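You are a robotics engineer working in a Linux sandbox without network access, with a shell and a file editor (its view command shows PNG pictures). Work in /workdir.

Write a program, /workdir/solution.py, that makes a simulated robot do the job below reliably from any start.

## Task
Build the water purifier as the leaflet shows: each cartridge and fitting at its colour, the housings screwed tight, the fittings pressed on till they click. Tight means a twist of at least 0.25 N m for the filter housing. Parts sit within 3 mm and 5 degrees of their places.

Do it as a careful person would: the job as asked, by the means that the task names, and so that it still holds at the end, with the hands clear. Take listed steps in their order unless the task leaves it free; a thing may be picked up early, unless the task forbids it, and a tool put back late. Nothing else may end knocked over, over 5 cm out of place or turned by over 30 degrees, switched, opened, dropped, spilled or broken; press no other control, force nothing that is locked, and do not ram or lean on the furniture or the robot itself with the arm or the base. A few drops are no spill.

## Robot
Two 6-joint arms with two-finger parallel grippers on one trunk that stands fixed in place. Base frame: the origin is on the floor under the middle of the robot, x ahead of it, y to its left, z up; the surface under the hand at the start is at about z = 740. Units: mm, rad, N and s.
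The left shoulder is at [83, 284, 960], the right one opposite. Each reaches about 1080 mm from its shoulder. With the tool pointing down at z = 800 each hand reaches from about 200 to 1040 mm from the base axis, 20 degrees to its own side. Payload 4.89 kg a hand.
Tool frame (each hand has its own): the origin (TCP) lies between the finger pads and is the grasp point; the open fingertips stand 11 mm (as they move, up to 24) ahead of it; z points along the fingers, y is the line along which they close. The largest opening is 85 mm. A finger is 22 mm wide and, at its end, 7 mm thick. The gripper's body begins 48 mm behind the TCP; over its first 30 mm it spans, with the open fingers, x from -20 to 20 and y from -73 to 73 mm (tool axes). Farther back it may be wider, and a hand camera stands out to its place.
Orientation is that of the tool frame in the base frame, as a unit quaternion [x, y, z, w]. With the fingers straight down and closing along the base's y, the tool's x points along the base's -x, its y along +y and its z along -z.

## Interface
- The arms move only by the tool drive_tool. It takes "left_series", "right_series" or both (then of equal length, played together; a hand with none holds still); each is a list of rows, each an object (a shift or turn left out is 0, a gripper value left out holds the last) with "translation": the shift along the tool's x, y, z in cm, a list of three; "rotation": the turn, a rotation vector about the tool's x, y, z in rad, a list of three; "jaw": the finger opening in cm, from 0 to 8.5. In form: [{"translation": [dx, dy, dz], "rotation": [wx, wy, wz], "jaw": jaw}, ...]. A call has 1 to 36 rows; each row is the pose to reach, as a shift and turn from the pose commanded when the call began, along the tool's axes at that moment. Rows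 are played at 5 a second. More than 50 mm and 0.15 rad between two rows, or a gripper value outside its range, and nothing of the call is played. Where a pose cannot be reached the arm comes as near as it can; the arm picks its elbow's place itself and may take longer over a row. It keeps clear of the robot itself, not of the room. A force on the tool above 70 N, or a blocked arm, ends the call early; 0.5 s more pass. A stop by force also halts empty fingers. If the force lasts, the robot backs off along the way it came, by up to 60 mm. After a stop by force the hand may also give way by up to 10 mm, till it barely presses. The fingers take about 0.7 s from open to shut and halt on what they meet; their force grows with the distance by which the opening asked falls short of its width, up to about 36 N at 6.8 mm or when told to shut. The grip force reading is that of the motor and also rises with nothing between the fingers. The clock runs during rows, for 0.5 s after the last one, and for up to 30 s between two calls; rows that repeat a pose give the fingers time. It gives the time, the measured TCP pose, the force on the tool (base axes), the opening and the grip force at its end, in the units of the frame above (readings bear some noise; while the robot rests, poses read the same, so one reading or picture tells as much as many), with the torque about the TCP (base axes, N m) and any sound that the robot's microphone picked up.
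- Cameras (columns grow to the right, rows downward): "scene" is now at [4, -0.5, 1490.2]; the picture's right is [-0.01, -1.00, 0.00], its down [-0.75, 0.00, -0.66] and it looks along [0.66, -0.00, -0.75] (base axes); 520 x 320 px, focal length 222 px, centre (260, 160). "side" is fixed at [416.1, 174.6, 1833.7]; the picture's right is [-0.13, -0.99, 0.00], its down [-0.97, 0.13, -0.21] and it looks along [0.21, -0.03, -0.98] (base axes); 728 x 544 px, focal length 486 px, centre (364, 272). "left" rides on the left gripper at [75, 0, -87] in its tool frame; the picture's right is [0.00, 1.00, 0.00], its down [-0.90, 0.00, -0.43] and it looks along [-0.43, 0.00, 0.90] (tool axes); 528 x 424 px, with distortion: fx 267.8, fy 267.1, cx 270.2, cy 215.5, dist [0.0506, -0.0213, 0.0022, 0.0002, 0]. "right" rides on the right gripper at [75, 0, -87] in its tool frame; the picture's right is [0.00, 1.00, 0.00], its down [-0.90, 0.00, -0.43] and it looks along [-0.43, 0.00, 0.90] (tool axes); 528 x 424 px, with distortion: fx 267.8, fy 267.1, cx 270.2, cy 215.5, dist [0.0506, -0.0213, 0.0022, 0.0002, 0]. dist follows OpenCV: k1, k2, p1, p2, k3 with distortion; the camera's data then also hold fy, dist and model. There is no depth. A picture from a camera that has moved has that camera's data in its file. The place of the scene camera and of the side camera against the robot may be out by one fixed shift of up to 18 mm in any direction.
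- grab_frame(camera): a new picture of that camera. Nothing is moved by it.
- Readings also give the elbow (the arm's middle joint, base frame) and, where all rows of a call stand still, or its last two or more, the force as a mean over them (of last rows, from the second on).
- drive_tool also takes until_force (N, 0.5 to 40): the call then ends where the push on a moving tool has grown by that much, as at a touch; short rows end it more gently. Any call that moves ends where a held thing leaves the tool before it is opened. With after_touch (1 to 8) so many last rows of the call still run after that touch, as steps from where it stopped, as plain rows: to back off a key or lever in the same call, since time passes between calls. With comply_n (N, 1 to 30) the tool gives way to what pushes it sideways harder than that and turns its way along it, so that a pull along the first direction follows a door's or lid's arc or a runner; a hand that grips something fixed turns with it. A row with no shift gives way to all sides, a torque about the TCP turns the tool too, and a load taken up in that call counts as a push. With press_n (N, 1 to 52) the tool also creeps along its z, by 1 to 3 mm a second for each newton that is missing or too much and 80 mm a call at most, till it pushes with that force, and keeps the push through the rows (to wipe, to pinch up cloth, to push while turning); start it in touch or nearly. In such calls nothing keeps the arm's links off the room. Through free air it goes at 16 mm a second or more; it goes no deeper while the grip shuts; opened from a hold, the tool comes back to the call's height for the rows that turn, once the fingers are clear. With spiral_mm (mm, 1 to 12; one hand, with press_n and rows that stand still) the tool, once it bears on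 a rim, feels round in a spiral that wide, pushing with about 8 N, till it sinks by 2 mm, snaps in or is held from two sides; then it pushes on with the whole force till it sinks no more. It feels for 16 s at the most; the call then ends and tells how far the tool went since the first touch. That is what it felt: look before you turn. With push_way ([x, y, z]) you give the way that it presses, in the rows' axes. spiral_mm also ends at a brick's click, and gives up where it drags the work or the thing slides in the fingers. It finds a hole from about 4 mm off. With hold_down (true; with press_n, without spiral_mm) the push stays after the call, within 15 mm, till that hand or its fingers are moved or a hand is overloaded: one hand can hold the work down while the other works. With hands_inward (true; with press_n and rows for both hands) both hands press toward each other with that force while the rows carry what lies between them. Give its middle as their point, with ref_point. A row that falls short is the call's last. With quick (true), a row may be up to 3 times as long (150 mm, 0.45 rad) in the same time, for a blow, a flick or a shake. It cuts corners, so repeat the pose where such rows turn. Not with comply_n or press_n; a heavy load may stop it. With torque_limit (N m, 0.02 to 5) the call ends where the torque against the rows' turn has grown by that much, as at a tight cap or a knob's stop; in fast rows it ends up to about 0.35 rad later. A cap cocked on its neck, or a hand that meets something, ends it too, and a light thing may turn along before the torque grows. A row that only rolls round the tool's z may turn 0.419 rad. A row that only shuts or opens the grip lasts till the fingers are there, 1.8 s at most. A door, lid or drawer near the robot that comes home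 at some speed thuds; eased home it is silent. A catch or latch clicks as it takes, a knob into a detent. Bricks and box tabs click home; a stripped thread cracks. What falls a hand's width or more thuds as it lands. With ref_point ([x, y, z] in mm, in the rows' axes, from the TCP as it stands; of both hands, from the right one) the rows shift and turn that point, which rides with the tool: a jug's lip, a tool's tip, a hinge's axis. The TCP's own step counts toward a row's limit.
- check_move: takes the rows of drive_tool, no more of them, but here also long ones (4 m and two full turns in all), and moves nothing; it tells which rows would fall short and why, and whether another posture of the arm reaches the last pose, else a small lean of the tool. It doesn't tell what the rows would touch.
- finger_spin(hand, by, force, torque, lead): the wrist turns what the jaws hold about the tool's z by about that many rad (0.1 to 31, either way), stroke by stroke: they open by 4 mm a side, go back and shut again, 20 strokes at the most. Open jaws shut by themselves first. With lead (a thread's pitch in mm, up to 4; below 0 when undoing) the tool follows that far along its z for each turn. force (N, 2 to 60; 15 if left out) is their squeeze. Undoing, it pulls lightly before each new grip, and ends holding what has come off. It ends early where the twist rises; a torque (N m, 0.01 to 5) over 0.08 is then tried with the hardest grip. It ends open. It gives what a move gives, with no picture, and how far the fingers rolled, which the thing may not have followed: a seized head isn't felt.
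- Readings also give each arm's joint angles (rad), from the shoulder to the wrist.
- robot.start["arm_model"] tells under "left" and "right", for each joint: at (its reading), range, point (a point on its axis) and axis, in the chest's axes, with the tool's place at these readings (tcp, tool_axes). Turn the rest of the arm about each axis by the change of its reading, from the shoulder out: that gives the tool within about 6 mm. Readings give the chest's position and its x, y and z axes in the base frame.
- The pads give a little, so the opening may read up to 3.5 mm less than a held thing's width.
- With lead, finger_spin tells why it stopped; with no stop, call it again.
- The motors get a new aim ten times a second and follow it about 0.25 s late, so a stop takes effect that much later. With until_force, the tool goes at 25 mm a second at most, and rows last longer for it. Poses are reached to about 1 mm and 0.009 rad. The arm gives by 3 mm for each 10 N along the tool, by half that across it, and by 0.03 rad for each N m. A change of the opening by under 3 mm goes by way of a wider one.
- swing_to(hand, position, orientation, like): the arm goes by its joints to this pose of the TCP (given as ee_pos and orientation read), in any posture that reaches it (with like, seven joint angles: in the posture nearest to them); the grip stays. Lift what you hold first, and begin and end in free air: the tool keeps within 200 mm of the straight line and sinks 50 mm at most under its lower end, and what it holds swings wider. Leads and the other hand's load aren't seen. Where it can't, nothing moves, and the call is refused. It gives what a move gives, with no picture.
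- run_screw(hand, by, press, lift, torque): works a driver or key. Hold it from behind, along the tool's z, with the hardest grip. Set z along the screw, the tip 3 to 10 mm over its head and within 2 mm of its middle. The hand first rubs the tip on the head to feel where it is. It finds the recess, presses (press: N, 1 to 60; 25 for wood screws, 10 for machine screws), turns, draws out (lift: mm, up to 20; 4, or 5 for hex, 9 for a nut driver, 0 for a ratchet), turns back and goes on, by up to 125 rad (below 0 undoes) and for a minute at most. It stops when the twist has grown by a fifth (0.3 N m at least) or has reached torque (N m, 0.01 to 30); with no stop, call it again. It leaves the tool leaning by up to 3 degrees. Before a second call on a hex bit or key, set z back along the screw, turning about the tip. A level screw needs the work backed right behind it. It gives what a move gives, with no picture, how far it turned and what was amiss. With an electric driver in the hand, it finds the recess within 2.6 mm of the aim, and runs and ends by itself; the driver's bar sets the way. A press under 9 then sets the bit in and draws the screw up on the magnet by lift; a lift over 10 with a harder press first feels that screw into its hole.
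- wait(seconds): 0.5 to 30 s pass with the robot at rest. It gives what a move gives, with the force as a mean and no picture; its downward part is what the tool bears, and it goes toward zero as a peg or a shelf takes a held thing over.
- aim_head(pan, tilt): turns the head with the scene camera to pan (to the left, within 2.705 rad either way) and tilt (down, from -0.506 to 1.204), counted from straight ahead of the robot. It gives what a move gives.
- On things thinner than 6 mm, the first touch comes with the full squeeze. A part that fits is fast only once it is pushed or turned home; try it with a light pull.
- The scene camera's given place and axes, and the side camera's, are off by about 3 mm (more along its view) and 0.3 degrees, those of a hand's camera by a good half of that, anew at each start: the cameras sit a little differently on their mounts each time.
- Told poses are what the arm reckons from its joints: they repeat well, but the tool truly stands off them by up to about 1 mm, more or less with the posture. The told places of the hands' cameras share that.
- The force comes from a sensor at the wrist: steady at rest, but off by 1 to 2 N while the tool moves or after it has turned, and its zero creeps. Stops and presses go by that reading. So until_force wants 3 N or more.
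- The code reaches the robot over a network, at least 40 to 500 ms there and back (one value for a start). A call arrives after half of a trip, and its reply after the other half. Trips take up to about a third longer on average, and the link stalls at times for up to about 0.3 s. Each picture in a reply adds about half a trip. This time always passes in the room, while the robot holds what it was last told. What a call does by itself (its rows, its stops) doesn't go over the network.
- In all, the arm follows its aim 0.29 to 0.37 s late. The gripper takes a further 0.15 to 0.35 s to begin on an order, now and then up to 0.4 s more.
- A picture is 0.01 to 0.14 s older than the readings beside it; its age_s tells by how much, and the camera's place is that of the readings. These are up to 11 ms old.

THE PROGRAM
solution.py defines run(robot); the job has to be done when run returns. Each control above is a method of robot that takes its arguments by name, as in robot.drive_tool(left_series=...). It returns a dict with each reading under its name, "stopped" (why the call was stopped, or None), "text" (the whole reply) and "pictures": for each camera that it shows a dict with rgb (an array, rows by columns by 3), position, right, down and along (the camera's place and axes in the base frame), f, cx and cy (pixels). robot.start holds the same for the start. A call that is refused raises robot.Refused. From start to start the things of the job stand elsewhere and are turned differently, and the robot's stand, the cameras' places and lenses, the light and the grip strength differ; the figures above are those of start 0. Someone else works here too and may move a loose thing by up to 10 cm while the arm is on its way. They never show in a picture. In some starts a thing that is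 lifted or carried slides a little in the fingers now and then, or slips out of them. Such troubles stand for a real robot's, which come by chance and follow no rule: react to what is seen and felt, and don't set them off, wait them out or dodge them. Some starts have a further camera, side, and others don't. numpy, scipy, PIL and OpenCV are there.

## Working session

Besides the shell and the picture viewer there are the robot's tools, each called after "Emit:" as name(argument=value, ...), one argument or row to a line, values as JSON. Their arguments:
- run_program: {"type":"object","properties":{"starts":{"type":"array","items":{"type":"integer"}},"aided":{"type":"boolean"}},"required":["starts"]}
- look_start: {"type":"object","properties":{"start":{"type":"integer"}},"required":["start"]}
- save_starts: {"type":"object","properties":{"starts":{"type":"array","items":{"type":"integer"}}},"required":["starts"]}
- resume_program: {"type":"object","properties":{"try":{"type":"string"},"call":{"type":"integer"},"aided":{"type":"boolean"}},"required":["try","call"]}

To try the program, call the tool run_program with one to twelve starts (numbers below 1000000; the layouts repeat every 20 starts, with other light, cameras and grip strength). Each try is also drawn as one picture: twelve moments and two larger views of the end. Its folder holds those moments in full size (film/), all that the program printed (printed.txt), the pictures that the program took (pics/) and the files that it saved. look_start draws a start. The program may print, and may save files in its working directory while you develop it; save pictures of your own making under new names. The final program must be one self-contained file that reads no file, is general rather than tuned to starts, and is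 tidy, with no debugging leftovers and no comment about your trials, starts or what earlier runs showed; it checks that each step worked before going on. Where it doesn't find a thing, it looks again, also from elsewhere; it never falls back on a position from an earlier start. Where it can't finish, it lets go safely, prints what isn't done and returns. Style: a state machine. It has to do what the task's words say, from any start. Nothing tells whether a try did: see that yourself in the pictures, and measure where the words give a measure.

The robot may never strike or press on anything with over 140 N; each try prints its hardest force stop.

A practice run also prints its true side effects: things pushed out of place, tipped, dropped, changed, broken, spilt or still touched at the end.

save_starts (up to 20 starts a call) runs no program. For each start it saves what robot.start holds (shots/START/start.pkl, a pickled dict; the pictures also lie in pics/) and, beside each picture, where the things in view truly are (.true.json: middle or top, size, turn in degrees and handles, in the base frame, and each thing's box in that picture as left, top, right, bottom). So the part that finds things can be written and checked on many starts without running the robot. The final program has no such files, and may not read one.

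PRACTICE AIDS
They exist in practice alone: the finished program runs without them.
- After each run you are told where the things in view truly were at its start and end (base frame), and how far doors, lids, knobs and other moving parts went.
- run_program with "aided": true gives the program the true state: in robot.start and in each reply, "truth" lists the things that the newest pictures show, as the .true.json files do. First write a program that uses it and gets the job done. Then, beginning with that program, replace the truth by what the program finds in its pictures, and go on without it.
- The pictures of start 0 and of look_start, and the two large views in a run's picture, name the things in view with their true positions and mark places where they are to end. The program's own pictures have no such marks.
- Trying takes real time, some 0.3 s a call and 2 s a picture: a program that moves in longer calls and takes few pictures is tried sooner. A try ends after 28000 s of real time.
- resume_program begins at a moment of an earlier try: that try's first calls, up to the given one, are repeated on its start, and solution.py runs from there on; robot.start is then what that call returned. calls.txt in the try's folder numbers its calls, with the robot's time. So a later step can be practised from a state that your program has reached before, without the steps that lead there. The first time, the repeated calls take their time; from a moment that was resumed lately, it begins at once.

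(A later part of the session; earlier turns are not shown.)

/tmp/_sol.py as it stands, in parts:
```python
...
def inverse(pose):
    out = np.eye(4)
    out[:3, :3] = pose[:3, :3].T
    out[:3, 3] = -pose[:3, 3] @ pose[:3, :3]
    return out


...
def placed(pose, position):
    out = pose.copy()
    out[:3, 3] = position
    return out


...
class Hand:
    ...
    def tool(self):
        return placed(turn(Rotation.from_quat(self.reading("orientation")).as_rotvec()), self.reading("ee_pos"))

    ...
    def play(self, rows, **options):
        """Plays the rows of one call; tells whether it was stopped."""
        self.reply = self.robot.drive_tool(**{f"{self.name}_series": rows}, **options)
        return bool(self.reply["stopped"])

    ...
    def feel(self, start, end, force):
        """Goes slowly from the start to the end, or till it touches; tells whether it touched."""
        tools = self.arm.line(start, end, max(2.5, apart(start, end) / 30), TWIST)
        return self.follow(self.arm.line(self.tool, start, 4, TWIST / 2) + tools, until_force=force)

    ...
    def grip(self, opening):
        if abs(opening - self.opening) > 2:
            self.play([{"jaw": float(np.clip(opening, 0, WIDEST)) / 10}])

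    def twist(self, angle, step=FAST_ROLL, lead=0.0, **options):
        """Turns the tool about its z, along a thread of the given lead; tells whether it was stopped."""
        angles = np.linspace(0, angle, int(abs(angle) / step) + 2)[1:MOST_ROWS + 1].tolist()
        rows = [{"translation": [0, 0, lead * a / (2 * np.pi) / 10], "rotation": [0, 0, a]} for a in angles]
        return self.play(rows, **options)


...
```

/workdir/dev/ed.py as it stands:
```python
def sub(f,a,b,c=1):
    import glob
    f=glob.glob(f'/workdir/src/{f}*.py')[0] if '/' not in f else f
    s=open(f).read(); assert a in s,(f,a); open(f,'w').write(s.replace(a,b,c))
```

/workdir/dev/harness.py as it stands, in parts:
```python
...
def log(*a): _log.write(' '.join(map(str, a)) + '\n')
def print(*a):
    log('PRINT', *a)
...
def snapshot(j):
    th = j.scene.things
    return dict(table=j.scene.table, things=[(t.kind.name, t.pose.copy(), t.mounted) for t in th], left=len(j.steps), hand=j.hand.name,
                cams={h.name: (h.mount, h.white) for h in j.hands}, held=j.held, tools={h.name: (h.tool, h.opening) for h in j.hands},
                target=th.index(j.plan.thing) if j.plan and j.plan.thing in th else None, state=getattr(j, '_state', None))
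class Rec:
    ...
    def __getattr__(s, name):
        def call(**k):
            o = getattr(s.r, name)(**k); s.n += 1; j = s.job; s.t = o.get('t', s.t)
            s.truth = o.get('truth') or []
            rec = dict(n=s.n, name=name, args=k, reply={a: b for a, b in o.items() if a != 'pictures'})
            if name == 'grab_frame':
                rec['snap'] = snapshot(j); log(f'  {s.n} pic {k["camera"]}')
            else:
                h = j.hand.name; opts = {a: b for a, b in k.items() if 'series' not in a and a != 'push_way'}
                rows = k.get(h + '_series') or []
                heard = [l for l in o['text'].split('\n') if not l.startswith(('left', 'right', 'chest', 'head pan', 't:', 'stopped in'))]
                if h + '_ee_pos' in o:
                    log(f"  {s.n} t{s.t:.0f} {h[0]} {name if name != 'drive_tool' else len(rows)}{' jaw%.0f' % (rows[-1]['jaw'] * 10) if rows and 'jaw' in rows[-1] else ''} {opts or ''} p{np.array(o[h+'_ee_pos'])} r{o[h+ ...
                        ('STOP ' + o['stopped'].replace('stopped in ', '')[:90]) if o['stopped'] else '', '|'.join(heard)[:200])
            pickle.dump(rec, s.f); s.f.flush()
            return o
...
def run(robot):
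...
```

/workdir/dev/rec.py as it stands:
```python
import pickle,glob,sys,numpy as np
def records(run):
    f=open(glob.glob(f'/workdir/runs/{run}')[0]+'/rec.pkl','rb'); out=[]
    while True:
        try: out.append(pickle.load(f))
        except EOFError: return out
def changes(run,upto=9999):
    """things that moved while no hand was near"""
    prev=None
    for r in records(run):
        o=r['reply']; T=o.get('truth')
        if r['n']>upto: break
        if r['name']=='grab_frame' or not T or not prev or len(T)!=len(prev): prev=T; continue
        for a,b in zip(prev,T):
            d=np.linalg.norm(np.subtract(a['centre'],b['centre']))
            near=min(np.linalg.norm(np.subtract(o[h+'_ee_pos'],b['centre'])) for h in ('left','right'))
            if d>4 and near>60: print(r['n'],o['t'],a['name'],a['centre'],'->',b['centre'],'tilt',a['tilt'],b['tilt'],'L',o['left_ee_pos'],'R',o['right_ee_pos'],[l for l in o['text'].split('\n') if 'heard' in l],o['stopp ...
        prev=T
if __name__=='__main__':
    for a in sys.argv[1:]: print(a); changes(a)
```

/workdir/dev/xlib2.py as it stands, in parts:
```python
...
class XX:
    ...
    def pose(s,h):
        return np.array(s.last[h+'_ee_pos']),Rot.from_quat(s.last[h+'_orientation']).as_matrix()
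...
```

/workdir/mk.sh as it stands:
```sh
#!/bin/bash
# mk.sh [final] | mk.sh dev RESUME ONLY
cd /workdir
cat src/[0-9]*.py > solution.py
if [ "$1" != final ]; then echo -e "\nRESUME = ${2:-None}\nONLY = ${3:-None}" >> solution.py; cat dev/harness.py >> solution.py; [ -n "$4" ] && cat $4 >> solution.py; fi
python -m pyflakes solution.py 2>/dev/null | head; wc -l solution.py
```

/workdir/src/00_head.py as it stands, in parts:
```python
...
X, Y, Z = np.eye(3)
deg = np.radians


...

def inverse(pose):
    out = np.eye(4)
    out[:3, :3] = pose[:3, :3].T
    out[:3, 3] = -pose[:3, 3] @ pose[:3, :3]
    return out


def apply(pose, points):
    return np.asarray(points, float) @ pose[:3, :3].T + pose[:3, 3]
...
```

View /workdir/runs/011_start25/film.png

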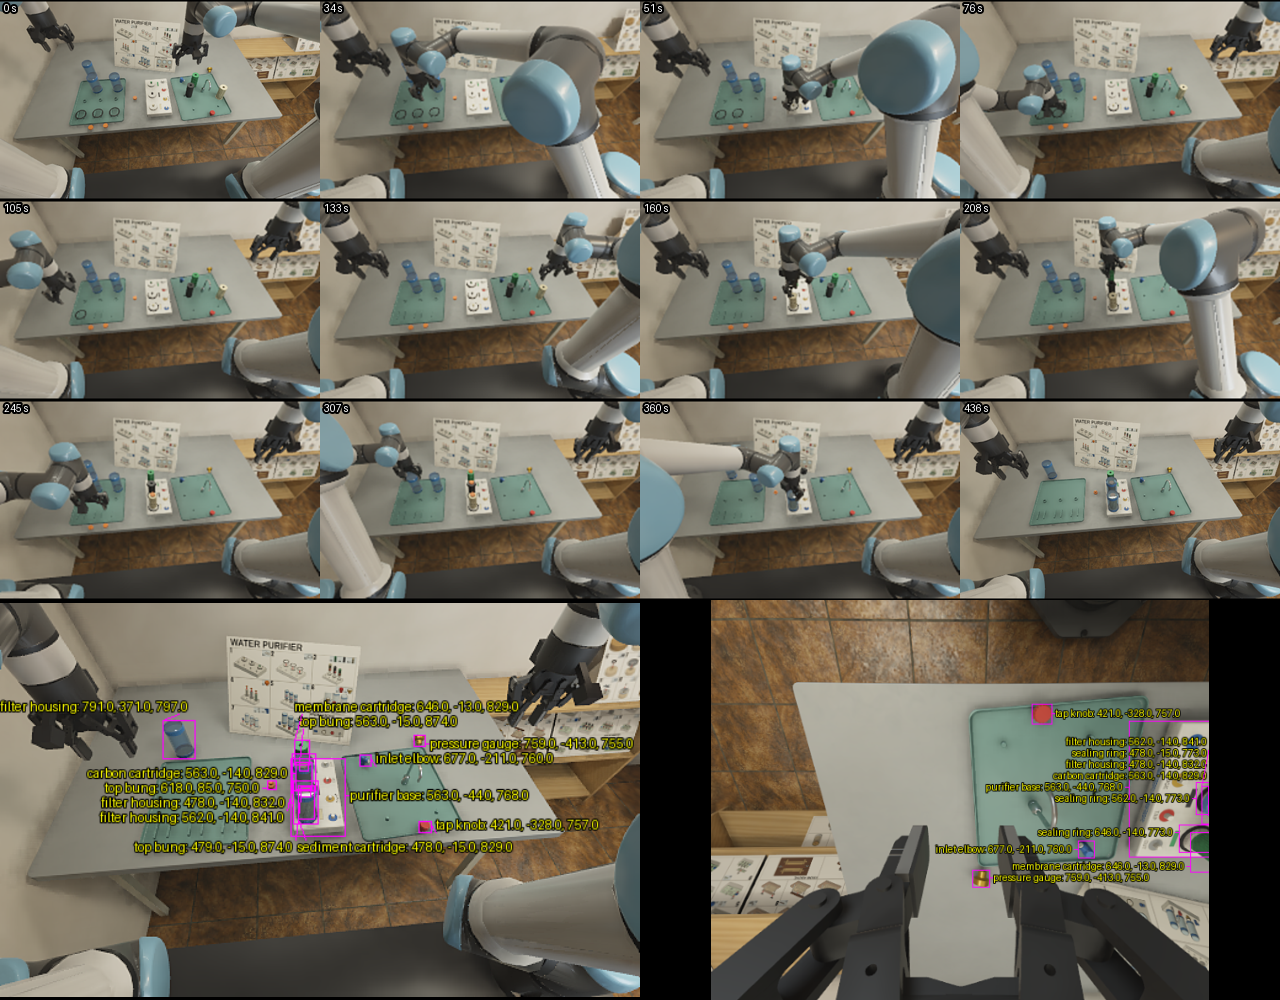

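View /workdir/pics/a.png

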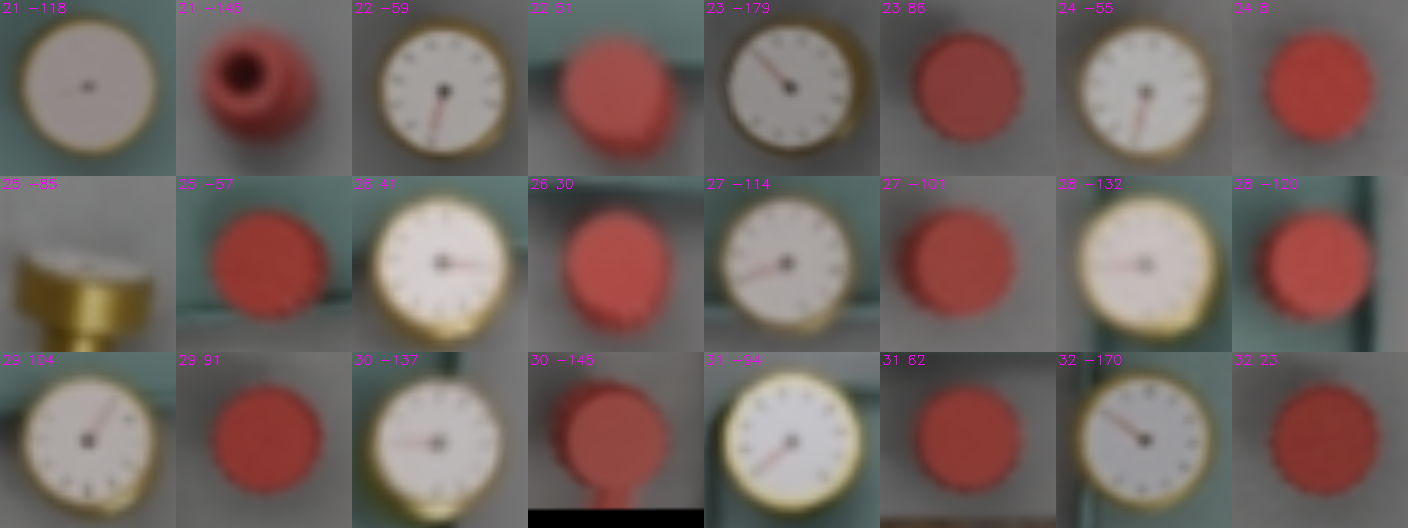

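```bash
cd /workdir/dev; ls ../runs/011_start25/pics | grep png | tr '\n' ' '; python -c "
from rec import *
for s,a,b in ((25,150,176),(21,148,174)):
  for r in records(f'011_start{s}'):
    o=r['reply']
    if a<=r['n']<=b and r['name']!='grab_frame':
        print(r['n'],o['t'],[(t['name'].split()[0][:3],*map(int,t['centre']),int(t['yaw']),t['tilt']) for t in o['truth'] if 'cartr' in t['name'] or 'bung' in t['name']])
" | tr -d "',"
```

```text
000_left.png 000_right.png 000_scene.png 000_side.png 002_left.png 003_right.png 006_left.png 007_right.png 009_left.png 010_right.png 013_left.png 014_right.png 020_right.png 022_right.png 029_right.png 031_right.png 038_right.png 043_left.png 046_left.png 052_left.png 055_left.png 061_left.png 064_left.png 066_left.png 073_left.png 075_left.png 080_left.png 085_right.png 087_right.png 094_right.png 096_right.png 101_right.png 103_right.png 105_right.png 111_right.png 113_right.png 118_right.png 120_right.png 122_right.png 128_right.png 130_right.png 135_right.png 138_right.png 140_right.png 146_right.png 149_right.png 153_right.png 158_left.png 160_left.png 166_left.png 168_left.png 172_left.png 174_left.png 177_left.png 182_left.png 184_left.png 189_left.png 192_left.png 194_left.png 200_left.png 202_left.png 226_left.png 228_left.png 230_left.png 236_left.png 239_left.png 242_left.png 245_left.png 249_left.png 252_left.png 255_left.png 258_left.png 261_left.png 264_left.png 268_left.png 271_left.png 150 281.7 [(sed 482 -15 829 -56 0) (top 566 -14 874 -45 0) (car 566 -14 829 -93 0) (top 398 313 785 -145 0) (mem 650 -15 829 82 0) (top 482 -15 874 108 0)]
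151 284.8 [(sed 482 -15 829 -56 0) (top 566 -14 874 -45 0) (car 566 -14 829 -93 0) (top 651 -14 914 -174 0) (mem 650 -15 829 82 0) (top 482 -15 874 108 0)]
153 286.6 [(sed 482 -15 829 -56 0) (top 566 -14 874 -45 0) (car 566 -14 829 -93 0) (top 649 -13 896 -175 0) (mem 650 -15 829 82 0) (top 482 -15 874 108 0)]
155 290.4 [(sed 482 -15 829 -56 0) (top 566 -14 874 -45 0) (car 566 -14 829 -93 0) (top 651 -15 874 -175 0) (mem 650 -15 829 82 0) (top 482 -15 874 108 0)]
156 291.9 [(sed 482 -15 829 -56 0) (top 566 -14 874 -45 0) (car 566 -14 829 -93 0) (top 651 -15 874 -175 0) (mem 650 -15 829 82 0) (top 482 -15 874 108 0)]
157 293.6 [(sed 482 -15 829 -56 0) (top 566 -14 874 -45 0) (car 566 -14 829 -93 0) (top 651 -15 874 -175 0) (mem 650 -15 829 82 0) (top 482 -15 874 108 0)]
159 297.5 [(sed 482 -15 829 -56 0) (top 566 -14 874 -45 0) (car 566 -14 829 -93 0) (top 651 -15 874 -175 0) (mem 650 -15 829 82 0) (top 482 -15 874 108 0)]
160 299.2 [(sed 482 -15 829 -56 0) (top 566 -14 874 -45 0) (car 566 -14 829 -93 0) (top 651 -15 874 -175 0) (mem 650 -15 829 82 0) (top 482 -15 874 108 0)]
162 300.9 [(sed 482 -15 829 -56 0) (top 566 -14 874 -45 0) (car 566 -14 829 -93 0) (top 651 -15 874 -175 0) (mem 650 -15 829 82 0) (top 482 -15 874 108 0)]
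164 306.8 [(sed 482 -15 829 -56 0) (top 566 -14 874 -45 0) (car 566 -14 829 -93 0) (top 651 -15 874 -175 0) (mem 650 -15 829 82 0) (top 482 -15 874 108 0)]
165 308.3 [(sed 482 -15 829 -56 0) (top 566 -14 874 -45 0) (car 566 -14 829 -93 0) (top 651 -15 874 -175 0) (mem 650 -15 829 82 0) (top 482 -15 874 108 0)]
166 310.0 [(sed 482 -15 829 -56 0) (top 566 -14 874 -45 0) (car 566 -14 829 -93 0) (top 651 -15 874 -175 0) (mem 650 -15 829 82 0) (top 482 -15 874 108 0)]
167 313.8 [(sed 482 -15 829 -56 0) (top 566 -14 874 -45 0) (car 566 -14 829 -93 0) (top 651 -15 874 -175 0) (mem 650 -15 829 82 0) (top 482 -15 874 108 0)]
169 315.6 [(sed 482 -15 829 -56 0) (top 566 -14 874 -45 0) (car 566 -14 829 -93 0) (top 651 -15 874 -175 0) (mem 650 -15 829 82 0) (top 482 -15 874 108 0)]
171 323.4 [(sed 479 -15 829 -57 0) (top 564 -13 874 -44 0) (car 564 -13 829 -92 0) (top 616 11 787 176 115) (mem 647 -11 829 82 0) (top 480 -15 874 101 0)]
172 325.2 [(sed 479 -15 829 -57 0) (top 564 -13 874 -44 0) (car 564 -13 829 -92 0) (top 618 85 750 180 180) (mem 647 -11 829 82 0) (top 480 -15 874 101 0)]
173 327.9 [(sed 479 -15 829 -57 0) (top 564 -13 874 -44 0) (car 564 -13 829 -92 0) (top 618 85 750 180 180) (mem 647 -11 829 82 0) (top 480 -15 874 101 0)]
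174 329.4 [(sed 479 -15 829 -57 0) (top 564 -13 874 -44 0) (car 564 -13 829 -92 0) (top 618 85 750 180 180) (mem 647 -11 829 82 0) (top 480 -15 874 101 0)]
175 333.5 [(sed 479 -15 829 -57 0) (top 564 -13 874 -44 0) (car 564 -13 829 -92 0) (top 618 85 750 180 180) (mem 647 -11 829 82 0) (top 480 -15 874 101 0)]
176 335.0 [(sed 479 -15 829 -57 0) (top 564 -13 874 -44 0) (car 564 -13 829 -92 0) (top 618 85 750 180 180) (mem 647 -11 829 82 0) (top 480 -15 874 101 0)]
149 257.1 [(sed 677 120 829 -145 0) (top 648 -46 896 7 1) (car 663 36 829 49 0) (top 677 119 874 -99 0) (mem 649 -47 829 -36 0) (top 663 36 874 -7 0)]
151 260.9 [(sed 677 120 829 -145 0) (top 649 -47 874 7 1) (car 663 36 829 49 0) (top 677 119 874 -99 0) (mem 649 -47 829 -36 0) (top 663 36 874 -7 0)]
152 262.3 [(sed 677 120 829 -145 0) (top 649 -47 874 7 0) (car 663 36 829 49 0) (top 677 119 874 -99 0) (mem 649 -47 829 -36 0) (top 663 36 874 -7 0)]
153 263.7 [(sed 677 120 829 -145 0) (top 649 -47 874 7 0) (car 663 36 829 49 0) (top 677 119 874 -99 0) (mem 649 -47 829 -36 0) (top 663 36 874 -7 0)]
155 267.4 [(sed 677 120 829 -145 0) (top 649 -47 874 7 0) (car 663 36 829 49 0) (top 677 119 874 -99 0) (mem 649 -47 829 -36 0) (top 663 36 874 -7 0)]
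156 268.9 [(sed 677 120 829 -145 0) (top 649 -47 874 7 0) (car 663 36 829 49 0) (top 677 119 874 -99 0) (mem 649 -47 829 -36 0) (top 663 36 874 -7 0)]
158 270.5 [(sed 677 120 829 -145 0) (top 649 -47 874 7 0) (car 663 36 829 49 0) (top 677 119 874 -99 0) (mem 649 -47 829 -36 0) (top 663 36 874 -7 0)]
160 276.1 [(sed 677 120 829 -145 0) (top 649 -47 874 7 0) (car 663 36 829 49 0) (top 677 119 874 -99 0) (mem 649 -47 829 -36 0) (top 663 36 874 -7 0)]
161 277.5 [(sed 677 120 829 -145 0) (top 649 -47 874 7 0) (car 663 36 829 49 0) (top 677 119 874 -99 0) (mem 649 -47 829 -36 0) (top 663 36 874 -7 0)]
162 279.1 [(sed 677 120 829 -145 0) (top 649 -47 874 7 0) (car 663 36 829 49 0) (top 677 119 874 -99 0) (mem 649 -47 829 -36 0) (top 663 36 874 -7 0)]
163 282.3 [(sed 677 120 829 -145 0) (top 649 -47 874 7 0) (car 663 36 829 49 0) (top 677 119 874 -99 0) (mem 649 -47 829 -36 0) (top 663 36 874 -7 0)]
165 283.9 [(sed 677 120 829 -145 0) (top 649 -47 874 7 0) (car 663 36 829 49 0) (top 677 119 874 -99 0) (mem 649 -47 829 -36 0) (top 663 36 874 -7 0)]
167 291.6 [(sed 677 120 829 -145 0) (top 649 -47 874 7 0) (car 663 36 829 49 0) (top 677 119 874 -99 0) (mem 649 -47 829 -36 0) (top 663 36 874 -7 0)]
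168 293.2 [(sed 677 120 829 -145 0) (top 649 -47 874 7 0) (car 663 36 829 49 0) (top 677 119 874 -99 0) (mem 649 -47 829 -36 0) (top 663 36 874 -7 0)]
169 295.3 [(sed 677 120 829 -145 0) (top 618 -79 803 -58 109) (car 663 36 829 49 0) (top 677 119 874 -99 0) (mem 649 -46 829 -36 0) (top 663 36 874 -7 0)]
170 296.7 [(sed 677 120 829 -145 0) (top 481 -87 752 71 90) (car 663 36 829 49 0) (top 677 119 874 -99 0) (mem 649 -46 829 -36 0) (top 663 36 874 -7 0)]
171 300.7 [(sed 677 120 829 -145 0) (top 481 -87 752 71 90) (car 663 36 829 49 0) (top 677 119 874 -99 0) (mem 649 -46 829 -36 0) (top 663 36 874 -7 0)]
172 302.7 [(sed 677 120 829 -145 0) (top 481 -87 752 71 90) (car 663 36 829 49 0) (top 677 119 874 -99 0) (mem 649 -46 829 -36 0) (top 663 36 874 -7 0)]
173 306.7 [(sed 677 120 829 -145 0) (top 481 -87 752 71 90) (car 663 36 829 49 0) (top 677 119 874 -99 0) (mem 649 -46 829 -36 0) (top 663 36 874 -7 0)]
174 308.1 [(sed 677 120 829 -145 0) (top 481 -87 752 71 90) (car 663 36 829 49 0) (top 677 119 874 -99 0) (mem 649 -46 829 -36 0) (top 663 36 874 -7 0)]
```

```bash
cd /workdir/dev; sed -n 168,171p ../runs/011_start25/calls.txt; python - <<'E'
from ed import sub
sub('00','''def inverse(pose):
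    out = np.eye(4)
    out[:3, :3] = pose[:3, :3].T
    out[:3, 3] = -pose[:3, 3] @ pose[:3, :3]
    return out


''','')
sub('00','deg = np.radians\n','deg, inverse = np.radians, np.linalg.inv\n')
sub('/workdir/dev/harness.py',"rec['snap'] = snapshot(j);","rec['snap'] = snapshot(j); p = dict(o['pictures'][k['camera']]); p['png'] = cv2.imencode('.png', p.pop('rgb'))[1]; rec['picture'] = p;")
sub('/workdir/dev/harness.py',"    j.run()\n","    experiment(j, R) if 'experiment' in globals() else j.run()\n")
E
cat > e1.py <<'E'
def tr(R,*names):
    log('       ',' '.join(f"{t['name'].split()[0][:3]}{[int(v) for v in t['centre']]}{int(t['yaw'])}/{t['tilt']}" for t in R.truth if any(n in t['name'] for n in names) and abs(t['centre'][1]+14)<120).replace(', ',','))
def experiment(j,R):
    h=j.hand=j.hands[0]
    T=h.tool; log('tilt',np.degrees(T[:2,2]))
    T=placed(T,(481,-14.5,897)); h.feel(placed(T,(481,-14.5,1000)),T,6); tr(R,'base','hous','bung')
    for k in range(11):
        h.play([{'translation':[0,0,.08]}]); tr(R,'base','hous','bung')
    log('tilt',np.degrees(h.tool[:2,2]))
    for k in range(6):
        h.twist(0.03); tr(R,'base','hous','bung')
    for k in range(3):
        h.twist(0.2); tr(R,'base','hous','bung')
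E
../mk.sh dev "'/workdir/runs/011_start25/snap158.pkl'" None dev/e1.py
```

```text
168 314.0 s grab_frame
169 315.6 s drive_tool
170 315.8 s grab_frame
171 323.4 s drive_tool
1803 solution.py
```

Emit:
resume_program(
  try="011_start25",
  call=169,
  aided=true,
)

```text
start 25: the program ran to its end; ended at 346 s after 21 calls; force stops 0; side effects: wf housing1 is still touched; picture: runs/012_start25/film.png
truly, at the start (base frame, mm): purifier base middle [566.0, -45.0, 768.0], turned 0.0 degrees; sealing ring middle [483.0, 380.0, 754.0], turned -90.0 degrees; sediment cartridge middle [536.0, -408.0, 789.0], turned -101.0 degrees; top bung middle [401.0, 239.0, 750.0], turned -29.0 degrees; sealing ring middle [483.0, 290.0, 754.0], turned -90.0 degrees; carbon cartridge middle [568.0, -231.0, 789.0], turned -108.0 degrees; top bung middle [398.0, 313.0, 750.0], turned -145.0 degrees; sealing ring middle [483.0, 200.0, 754.0], turned -90.0 degrees; membrane cartridge middle [644.0, -277.0, 789.0], turned 51.0 degrees; top bung middle [569.0, 88.0, 750.0], turned 107.0 degrees; filter housing middle [791.0, 371.0, 797.0], turned -148.0 degrees; filter housing middle [662.0, 318.0, 801.0], turned 144.0 degrees; filter housing middle [659.0, 193.0, 801.0], turned -34.0 degrees; inlet elbow middle [677.0, -211.0, 760.0], turned 47.0 degrees; pressure gauge middle [759.0, -413.0, 755.0], turned -85.0 degrees; tap knob middle [421.0, -328.0, 757.0], turned -57.0 degrees
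truly, at the end (base frame, mm): purifier base middle [565.0, -44.0, 768.0], turned 0.0 degrees; sealing ring middle [649.0, -14.0, 773.0], turned -134.0 degrees; sediment cartridge middle [481.0, -15.0, 829.0], turned -56.0 degrees; top bung middle [565.0, -14.0, 874.0], turned -45.0 degrees; sealing ring middle [565.0, -14.0, 773.0], turned -122.0 degrees; carbon cartridge middle [565.0, -14.0, 829.0], turned -93.0 degrees; top bung middle [650.0, -15.0, 874.0], turned -175.0 degrees; sealing ring middle [481.0, -15.0, 773.0], turned -104.0 degrees; membrane cartridge middle [650.0, -14.0, 829.0], turned 82.0 degrees; top bung middle [482.0, -15.0, 874.0], turned 108.0 degrees; filter housing middle [791.0, 371.0, 797.0], turned -148.0 degrees; filter housing middle [481.0, -14.0, 841.0], turned 70.0 degrees; filter housing middle [659.0, 193.0, 801.0], turned -34.0 degrees; inlet elbow middle [677.0, -211.0, 760.0], turned 47.0 degrees; pressure gauge middle [759.0, -413.0, 755.0], turned -85.0 degrees; tap knob middle [421.0, -328.0, 757.0], turned -57.0 degrees
END t=345.6 left=['filter housing', 'filter housing', 'filter housing', 'tap knob', 'pressure gauge', 'spout', 'inlet elbow']
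```

```bash
cd /workdir; cat $(ls -d runs/* | tail -1)/log.txt | cut -c1-200
```

```text
tilt [-0.3  0.1]
  159 t323 l 32 {'until_force': 6} p[481.3 -14.3 896.9] r0.06 F[ 0.5 -0.3 -1.2] Tz0.0 w57.1 g33  
        pur[566,-44,768]0/0 top[566,-14,874]-45/0 top[651,-15,874]-175/0 top[482,-15,874]108/0 fil[481,-14,848]114/0
  160 t324 l 1  p[481.3 -14.3 896.5] r0.06 F[ 0.1 -0.4 -1.3] Tz-0.01 w57.1 g32  
        pur[566,-44,768]0/0 top[566,-14,874]-45/0 top[651,-15,874]-175/0 top[482,-15,874]108/0 fil[481,-14,847]114/0
  161 t325 l 1  p[481.5 -14.3 895.1] r0.06 F[ 0.  -0.6 -1.4] Tz-0.01 w57.1 g32  
        pur[566,-44,768]0/0 top[566,-14,874]-45/0 top[651,-15,874]-175/0 top[482,-15,874]108/0 fil[481,-14,846]114/0
  162 t326 l 1  p[481.5 -14.2 895.1] r0.06 F[ 0.4 -0.6 -1.4] Tz-0.01 w57.1 g32  
        pur[566,-44,768]0/0 top[566,-14,874]-45/0 top[651,-15,874]-175/0 top[482,-15,874]108/0 fil[481,-14,846]114/0
  163 t328 l 1  p[481.5 -14.1 894.2] r0.06 F[ 0.6 -0.4 -1.1] Tz0.0 w57.1 g34  
        pur[566,-44,768]0/0 top[566,-14,874]-45/0 top[651,-15,874]-175/0 top[482,-15,874]108/0 fil[481,-14,845]114/0
  164 t329 l 1  p[481.6 -14.3 892.8] r0.06 F[ 0.1 -0.4 -1.2] Tz-0.02 w57.1 g33  
        pur[566,-44,768]0/0 top[566,-14,874]-45/0 top[651,-15,874]-175/0 top[482,-15,874]108/0 fil[481,-14,843]114/0
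  165 t330 l 1  p[481.6 -14.3 892.5] r0.06 F[ 0.3 -0.7 -1.1] Tz-0.01 w57.1 g32  
        pur[566,-44,768]0/0 top[566,-14,874]-45/0 top[651,-15,874]-175/0 top[482,-15,874]108/0 fil[481,-14,843]114/0
  166 t331 l 1  p[481.4 -14.4 891.6] r0.06 F[ 0.8 -0.4 -1.6] Tz0.0 w57.1 g32  
        pur[566,-44,768]0/0 top[566,-14,874]-45/0 top[651,-15,874]-175/0 top[482,-15,874]108/0 fil[481,-15,842]114/0
  167 t332 l 1  p[481.3 -14.5 890.2] r0.06 F[ 0.5  0.1 -1.8] Tz-0.02 w57.1 g32  
        pur[565,-44,768]0/0 top[565,-14,874]-45/0 top[650,-15,874]-175/0 top[482,-15,874]108/0 fil[481,-14,841]114/0
  168 t333 l 1  p[481.3 -14.5 890.2] r0.06 F[ 0.5  0.  -0.1] Tz-0.01 w57.1 g32  
        pur[565,-44,768]0/0 top[565,-14,874]-45/0 top[650,-15,874]-175/0 top[482,-15,874]108/0 fil[481,-14,841]114/0
  169 t334 l 1  p[481.3 -14.5 890.2] r0.06 F[0.6 0.1 2.6] Tz-0.03 w57.1 g33  
        pur[565,-44,768]0/0 top[565,-14,874]-45/0 top[650,-15,874]-175/0 top[482,-15,874]108/0 fil[481,-14,841]114/0
  170 t336 l 1  p[481.3 -14.5 890.2] r0.06 F[0.  0.7 4.8] Tz-0.03 w57.1 g32  
        pur[565,-44,768]0/0 top[565,-14,874]-45/0 top[650,-15,874]-175/0 top[482,-15,874]108/0 fil[481,-14,841]114/0
tilt [-0.3  0.1]
  171 t337 l 1  p[481.3 -14.5 890.2] r0.04 F[-0.2  0.3  5.1] Tz0.03 w57.1 g33  
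        pur[565,-44,768]0/0 top[565,-14,874]-45/0 top[650,-15,874]-175/0 top[482,-15,874]108/0 fil[481,-14,841]113/0
  172 t338 l 1  p[481.3 -14.5 890.2] r0.01 F[0.  0.5 4.7] Tz0.02 w57.1 g33  
        pur[565,-44,768]0/0 top[565,-14,874]-45/0 top[650,-15,874]-175/0 top[482,-15,874]108/0 fil[481,-14,841]111/0
  173 t339 l 1  p[481.3 -14.5 890.2] r-0.03 F[-0.8  0.1  4.7] Tz0.01 w57.1 g32  
        pur[565,-44,768]0/0 top[565,-14,874]-45/0 top[650,-15,874]-175/0 top[482,-15,874]108/0 fil[481,-14,841]109/0
  174 t340 l 1  p[481.3 -14.5 890.1] r-0.05 F[0.  0.5 4.6] Tz0.04 w57.1 g33  
        pur[565,-44,768]0/0 top[565,-14,874]-45/0 top[650,-15,874]-175/0 top[482,-15,874]108/0 fil[481,-14,841]108/0
  175 t341 l 1  p[481.3 -14.5 890.1] r-0.09 F[0.  0.8 5.1] Tz0.03 w57.1 g33  
        pur[565,-44,768]0/0 top[565,-14,874]-45/0 top[650,-15,874]-175/0 top[482,-15,874]108/0 fil[481,-14,841]106/0
  176 t342 l 1  p[481.3 -14.5 890.1] r-0.11 F[-0.1  1.   4.5] Tz0.02 w57.1 g33  
        pur[565,-44,768]0/0 top[565,-14,874]-45/0 top[650,-15,874]-175/0 top[482,-15,874]108/0 fil[481,-14,841]105/0
  177 t343 l 1  p[481.3 -14.5 890. ] r-0.31 F[1.  0.5 5.3] Tz0.02 w57.1 g32  
        pur[565,-44,768]0/0 top[565,-14,874]-45/0 top[650,-15,874]-175/0 top[482,-15,874]108/0 fil[481,-15,841]93/0
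  178 t344 l 1  p[481.3 -14.5 890. ] r-0.52 F[1.4 0.9 3.4] Tz0.03 w57.1 g33  
        pur[565,-44,768]0/0 top[565,-14,874]-45/0 top[650,-15,874]-175/0 top[482,-15,874]108/0 fil[481,-14,841]81/0
  179 t346 l 1  p[481.3 -14.4 889.9] r-0.71 F[1.8 1.2 3. ] Tz0.01 w57.1 g33  
        pur[565,-44,768]0/0 top[565,-14,874]-45/0 top[650,-15,874]-175/0 top[482,-15,874]108/0 fil[481,-14,841]70/0
END t=345.6 real=71 left=['filter housing', 'filter housing', 'filter housing', 'tap knob', 'pressure gauge', 'spout', 'inlet elbow']
```

```bash
cd /workdir/dev; cat > e1.py <<'E'
def tr(R,*names):
    log('       ',' '.join(f"{t['name'].split()[0][:3]}{[int(v) for v in t['centre']]}{int(t['yaw'])}/{t['tilt']}" for t in R.truth if any(n in t['name'] for n in names) and abs(t['centre'][1]+14)<120).replace(', ',','))
def experiment(j,R):
    h=j.hand=j.hands[0]; N=('base','hous','bung')
    x,y=481.5-1.8,-14.5+.4
    T=h.tool
    T=placed(T,(x,y,892.5)); h.feel(placed(T,(x,y,1000)),T,6); tr(R,*N)
    h.grip(70); tr(R,*N)
    h.play([{'translation':[0,0,.23]}]); h.twist(-2.8); tr(R,*N)
    h.grip(0); tr(R,*N)
    h.play([{'translation':[0,0,-.1]}]); tr(R,*N); h.play([{'translation':[0,0,.1]}])
    h.twist(5.7,lead=2.9); tr(R,*N)
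    h.grip(70); tr(R,*N)
    for k in range(3): h.reply=R.wait(seconds=1)
E
../mk.sh dev "'/workdir/runs/011_start25/snap158.pkl'" None dev/e1.py
```

```text
1804 solution.py
```

Emit:
resume_program(
  try="011_start25",
  call=169,
  aided=true,
)

```text
start 25: the program ran to its end; ended at 344 s after 12 calls; force stops 0; side effects: none; picture: runs/013_start25/film.png
truly, at the start (base frame, mm): purifier base middle [566.0, -45.0, 768.0], turned 0.0 degrees; sealing ring middle [483.0, 380.0, 754.0], turned -90.0 degrees; sediment cartridge middle [536.0, -408.0, 789.0], turned -101.0 degrees; top bung middle [401.0, 239.0, 750.0], turned -29.0 degrees; sealing ring middle [483.0, 290.0, 754.0], turned -90.0 degrees; carbon cartridge middle [568.0, -231.0, 789.0], turned -108.0 degrees; top bung middle [398.0, 313.0, 750.0], turned -145.0 degrees; sealing ring middle [483.0, 200.0, 754.0], turned -90.0 degrees; membrane cartridge middle [644.0, -277.0, 789.0], turned 51.0 degrees; top bung middle [569.0, 88.0, 750.0], turned 107.0 degrees; filter housing middle [791.0, 371.0, 797.0], turned -148.0 degrees; filter housing middle [662.0, 318.0, 801.0], turned 144.0 degrees; filter housing middle [659.0, 193.0, 801.0], turned -34.0 degrees; inlet elbow middle [677.0, -211.0, 760.0], turned 47.0 degrees; pressure gauge middle [759.0, -413.0, 755.0], turned -85.0 degrees; tap knob middle [421.0, -328.0, 757.0], turned -57.0 degrees
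truly, at the end (base frame, mm): purifier base middle [565.0, -44.0, 768.0], turned 0.0 degrees; sealing ring middle [649.0, -14.0, 773.0], turned -135.0 degrees; sediment cartridge middle [481.0, -15.0, 829.0], turned -56.0 degrees; top bung middle [565.0, -14.0, 874.0], turned -45.0 degrees; sealing ring middle [565.0, -14.0, 773.0], turned -122.0 degrees; carbon cartridge middle [565.0, -14.0, 829.0], turned -93.0 degrees; top bung middle [650.0, -15.0, 874.0], turned -175.0 degrees; sealing ring middle [481.0, -15.0, 773.0], turned -104.0 degrees; membrane cartridge middle [650.0, -15.0, 829.0], turned 81.0 degrees; top bung middle [482.0, -14.0, 874.0], turned 108.0 degrees; filter housing middle [791.0, 371.0, 797.0], turned -148.0 degrees; filter housing middle [481.0, -14.0, 838.0], turned 148.0 degrees; filter housing middle [659.0, 193.0, 801.0], turned -34.0 degrees; inlet elbow middle [677.0, -211.0, 760.0], turned 47.0 degrees; pressure gauge middle [759.0, -413.0, 755.0], turned -85.0 degrees; tap knob middle [421.0, -328.0, 757.0], turned -57.0 degrees
END t=343.6 left=['filter housing', 'filter housing', 'filter housing', 'tap knob', 'pressure gauge', 'spout', 'inlet elbow']
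```

```bash
cd /workdir; cat $(ls -d runs/* | tail -1)/log.txt | cut -c1-200
```

```text
  159 t323 l 32 {'until_force': 6} p[479.9 -14.2 892.7] r0.06 F[ 0.3 -0.1 -1.1] Tz-0.01 w57.1 g33  
        pur[566,-44,768]0/0 top[566,-14,874]-45/0 top[651,-15,874]-175/0 top[482,-15,874]108/0 fil[479,-14,843]114/0
  160 t325 l 1 jaw70  p[479.8 -14.2 892.6] r0.06 F[ 0.2 -0.2 -0.1] Tz-0.01 w71.0 g0  
        pur[566,-44,768]0/0 top[566,-14,874]-45/0 top[651,-15,874]-175/0 top[482,-15,874]108/0 fil[481,-15,841]115/0
  161 t326 l 1  p[480.  -14.2 890.6] r0.06 F[ 0.4 -0.9 -0.1] Tz-0.01 w71.0 g0  
  162 t328 l 8  p[480.  -14.3 890.7] r2.87 F[-5.8 -7.1 -1.2] Tz-0.03 w71.0 g0  
        pur[566,-44,768]0/0 top[566,-14,874]-45/0 top[651,-15,874]-175/0 top[482,-15,874]108/0 fil[481,-15,841]115/0
  163 t330 l 1 jaw0  p[481.2 -13.4 890.8] r2.87 F[-2.4 -5.  -1.7] Tz-0.05 w57.8 g39  
        pur[566,-44,768]0/0 top[566,-14,874]-45/0 top[651,-15,874]-175/0 top[482,-15,874]108/0 fil[481,-15,841]115/0
  164 t332 l 1  p[481.2 -13.4 890.8] r2.87 F[-2.2 -4.8 -1.8] Tz-0.05 w57.8 g40  
        pur[566,-44,768]0/0 top[566,-14,874]-45/0 top[651,-15,874]-175/0 top[482,-15,874]108/0 fil[481,-15,841]115/0
  165 t333 l 1  p[481.2 -13.4 890.8] r2.87 F[-2.2 -4.9 -1.4] Tz-0.05 w57.8 g40  
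  166 t337 l 16  p[479.8 -13.7 888.2] r-2.83 F[4.3 5.4 3.4] Tz0.03 w57.8 g40  
        pur[565,-44,768]0/0 top[565,-14,874]-45/0 top[650,-15,874]-175/0 top[482,-14,874]108/0 fil[481,-14,838]148/0
  167 t338 l 1 jaw70  p[479.9 -13.6 887.1] r-2.84 F[4.7 3.1 0.8] Tz-0.02 w70.0 g0  
        pur[565,-44,768]0/0 top[565,-14,874]-45/0 top[650,-15,874]-175/0 top[482,-14,874]108/0 fil[481,-14,838]148/0
  168 t340 l wait {'seconds': 1} p[479.9 -13.6 887.1] r-2.84 F[4.5 3.3 0.9] Tz-0.02 w70.0 g0  
  169 t342 l wait {'seconds': 1} p[479.9 -13.6 887.1] r-2.84 F[4.4 3.1 0.8] Tz-0.02 w70.0 g0  
  170 t344 l wait {'seconds': 1} p[479.9 -13.6 887.1] r-2.84 F[4.8 3.1 0.8] Tz-0.01 w70.0 g0  
END t=343.6 real=57 left=['filter housing', 'filter housing', 'filter housing', 'tap knob', 'pressure gauge', 'spout', 'inlet elbow']
```

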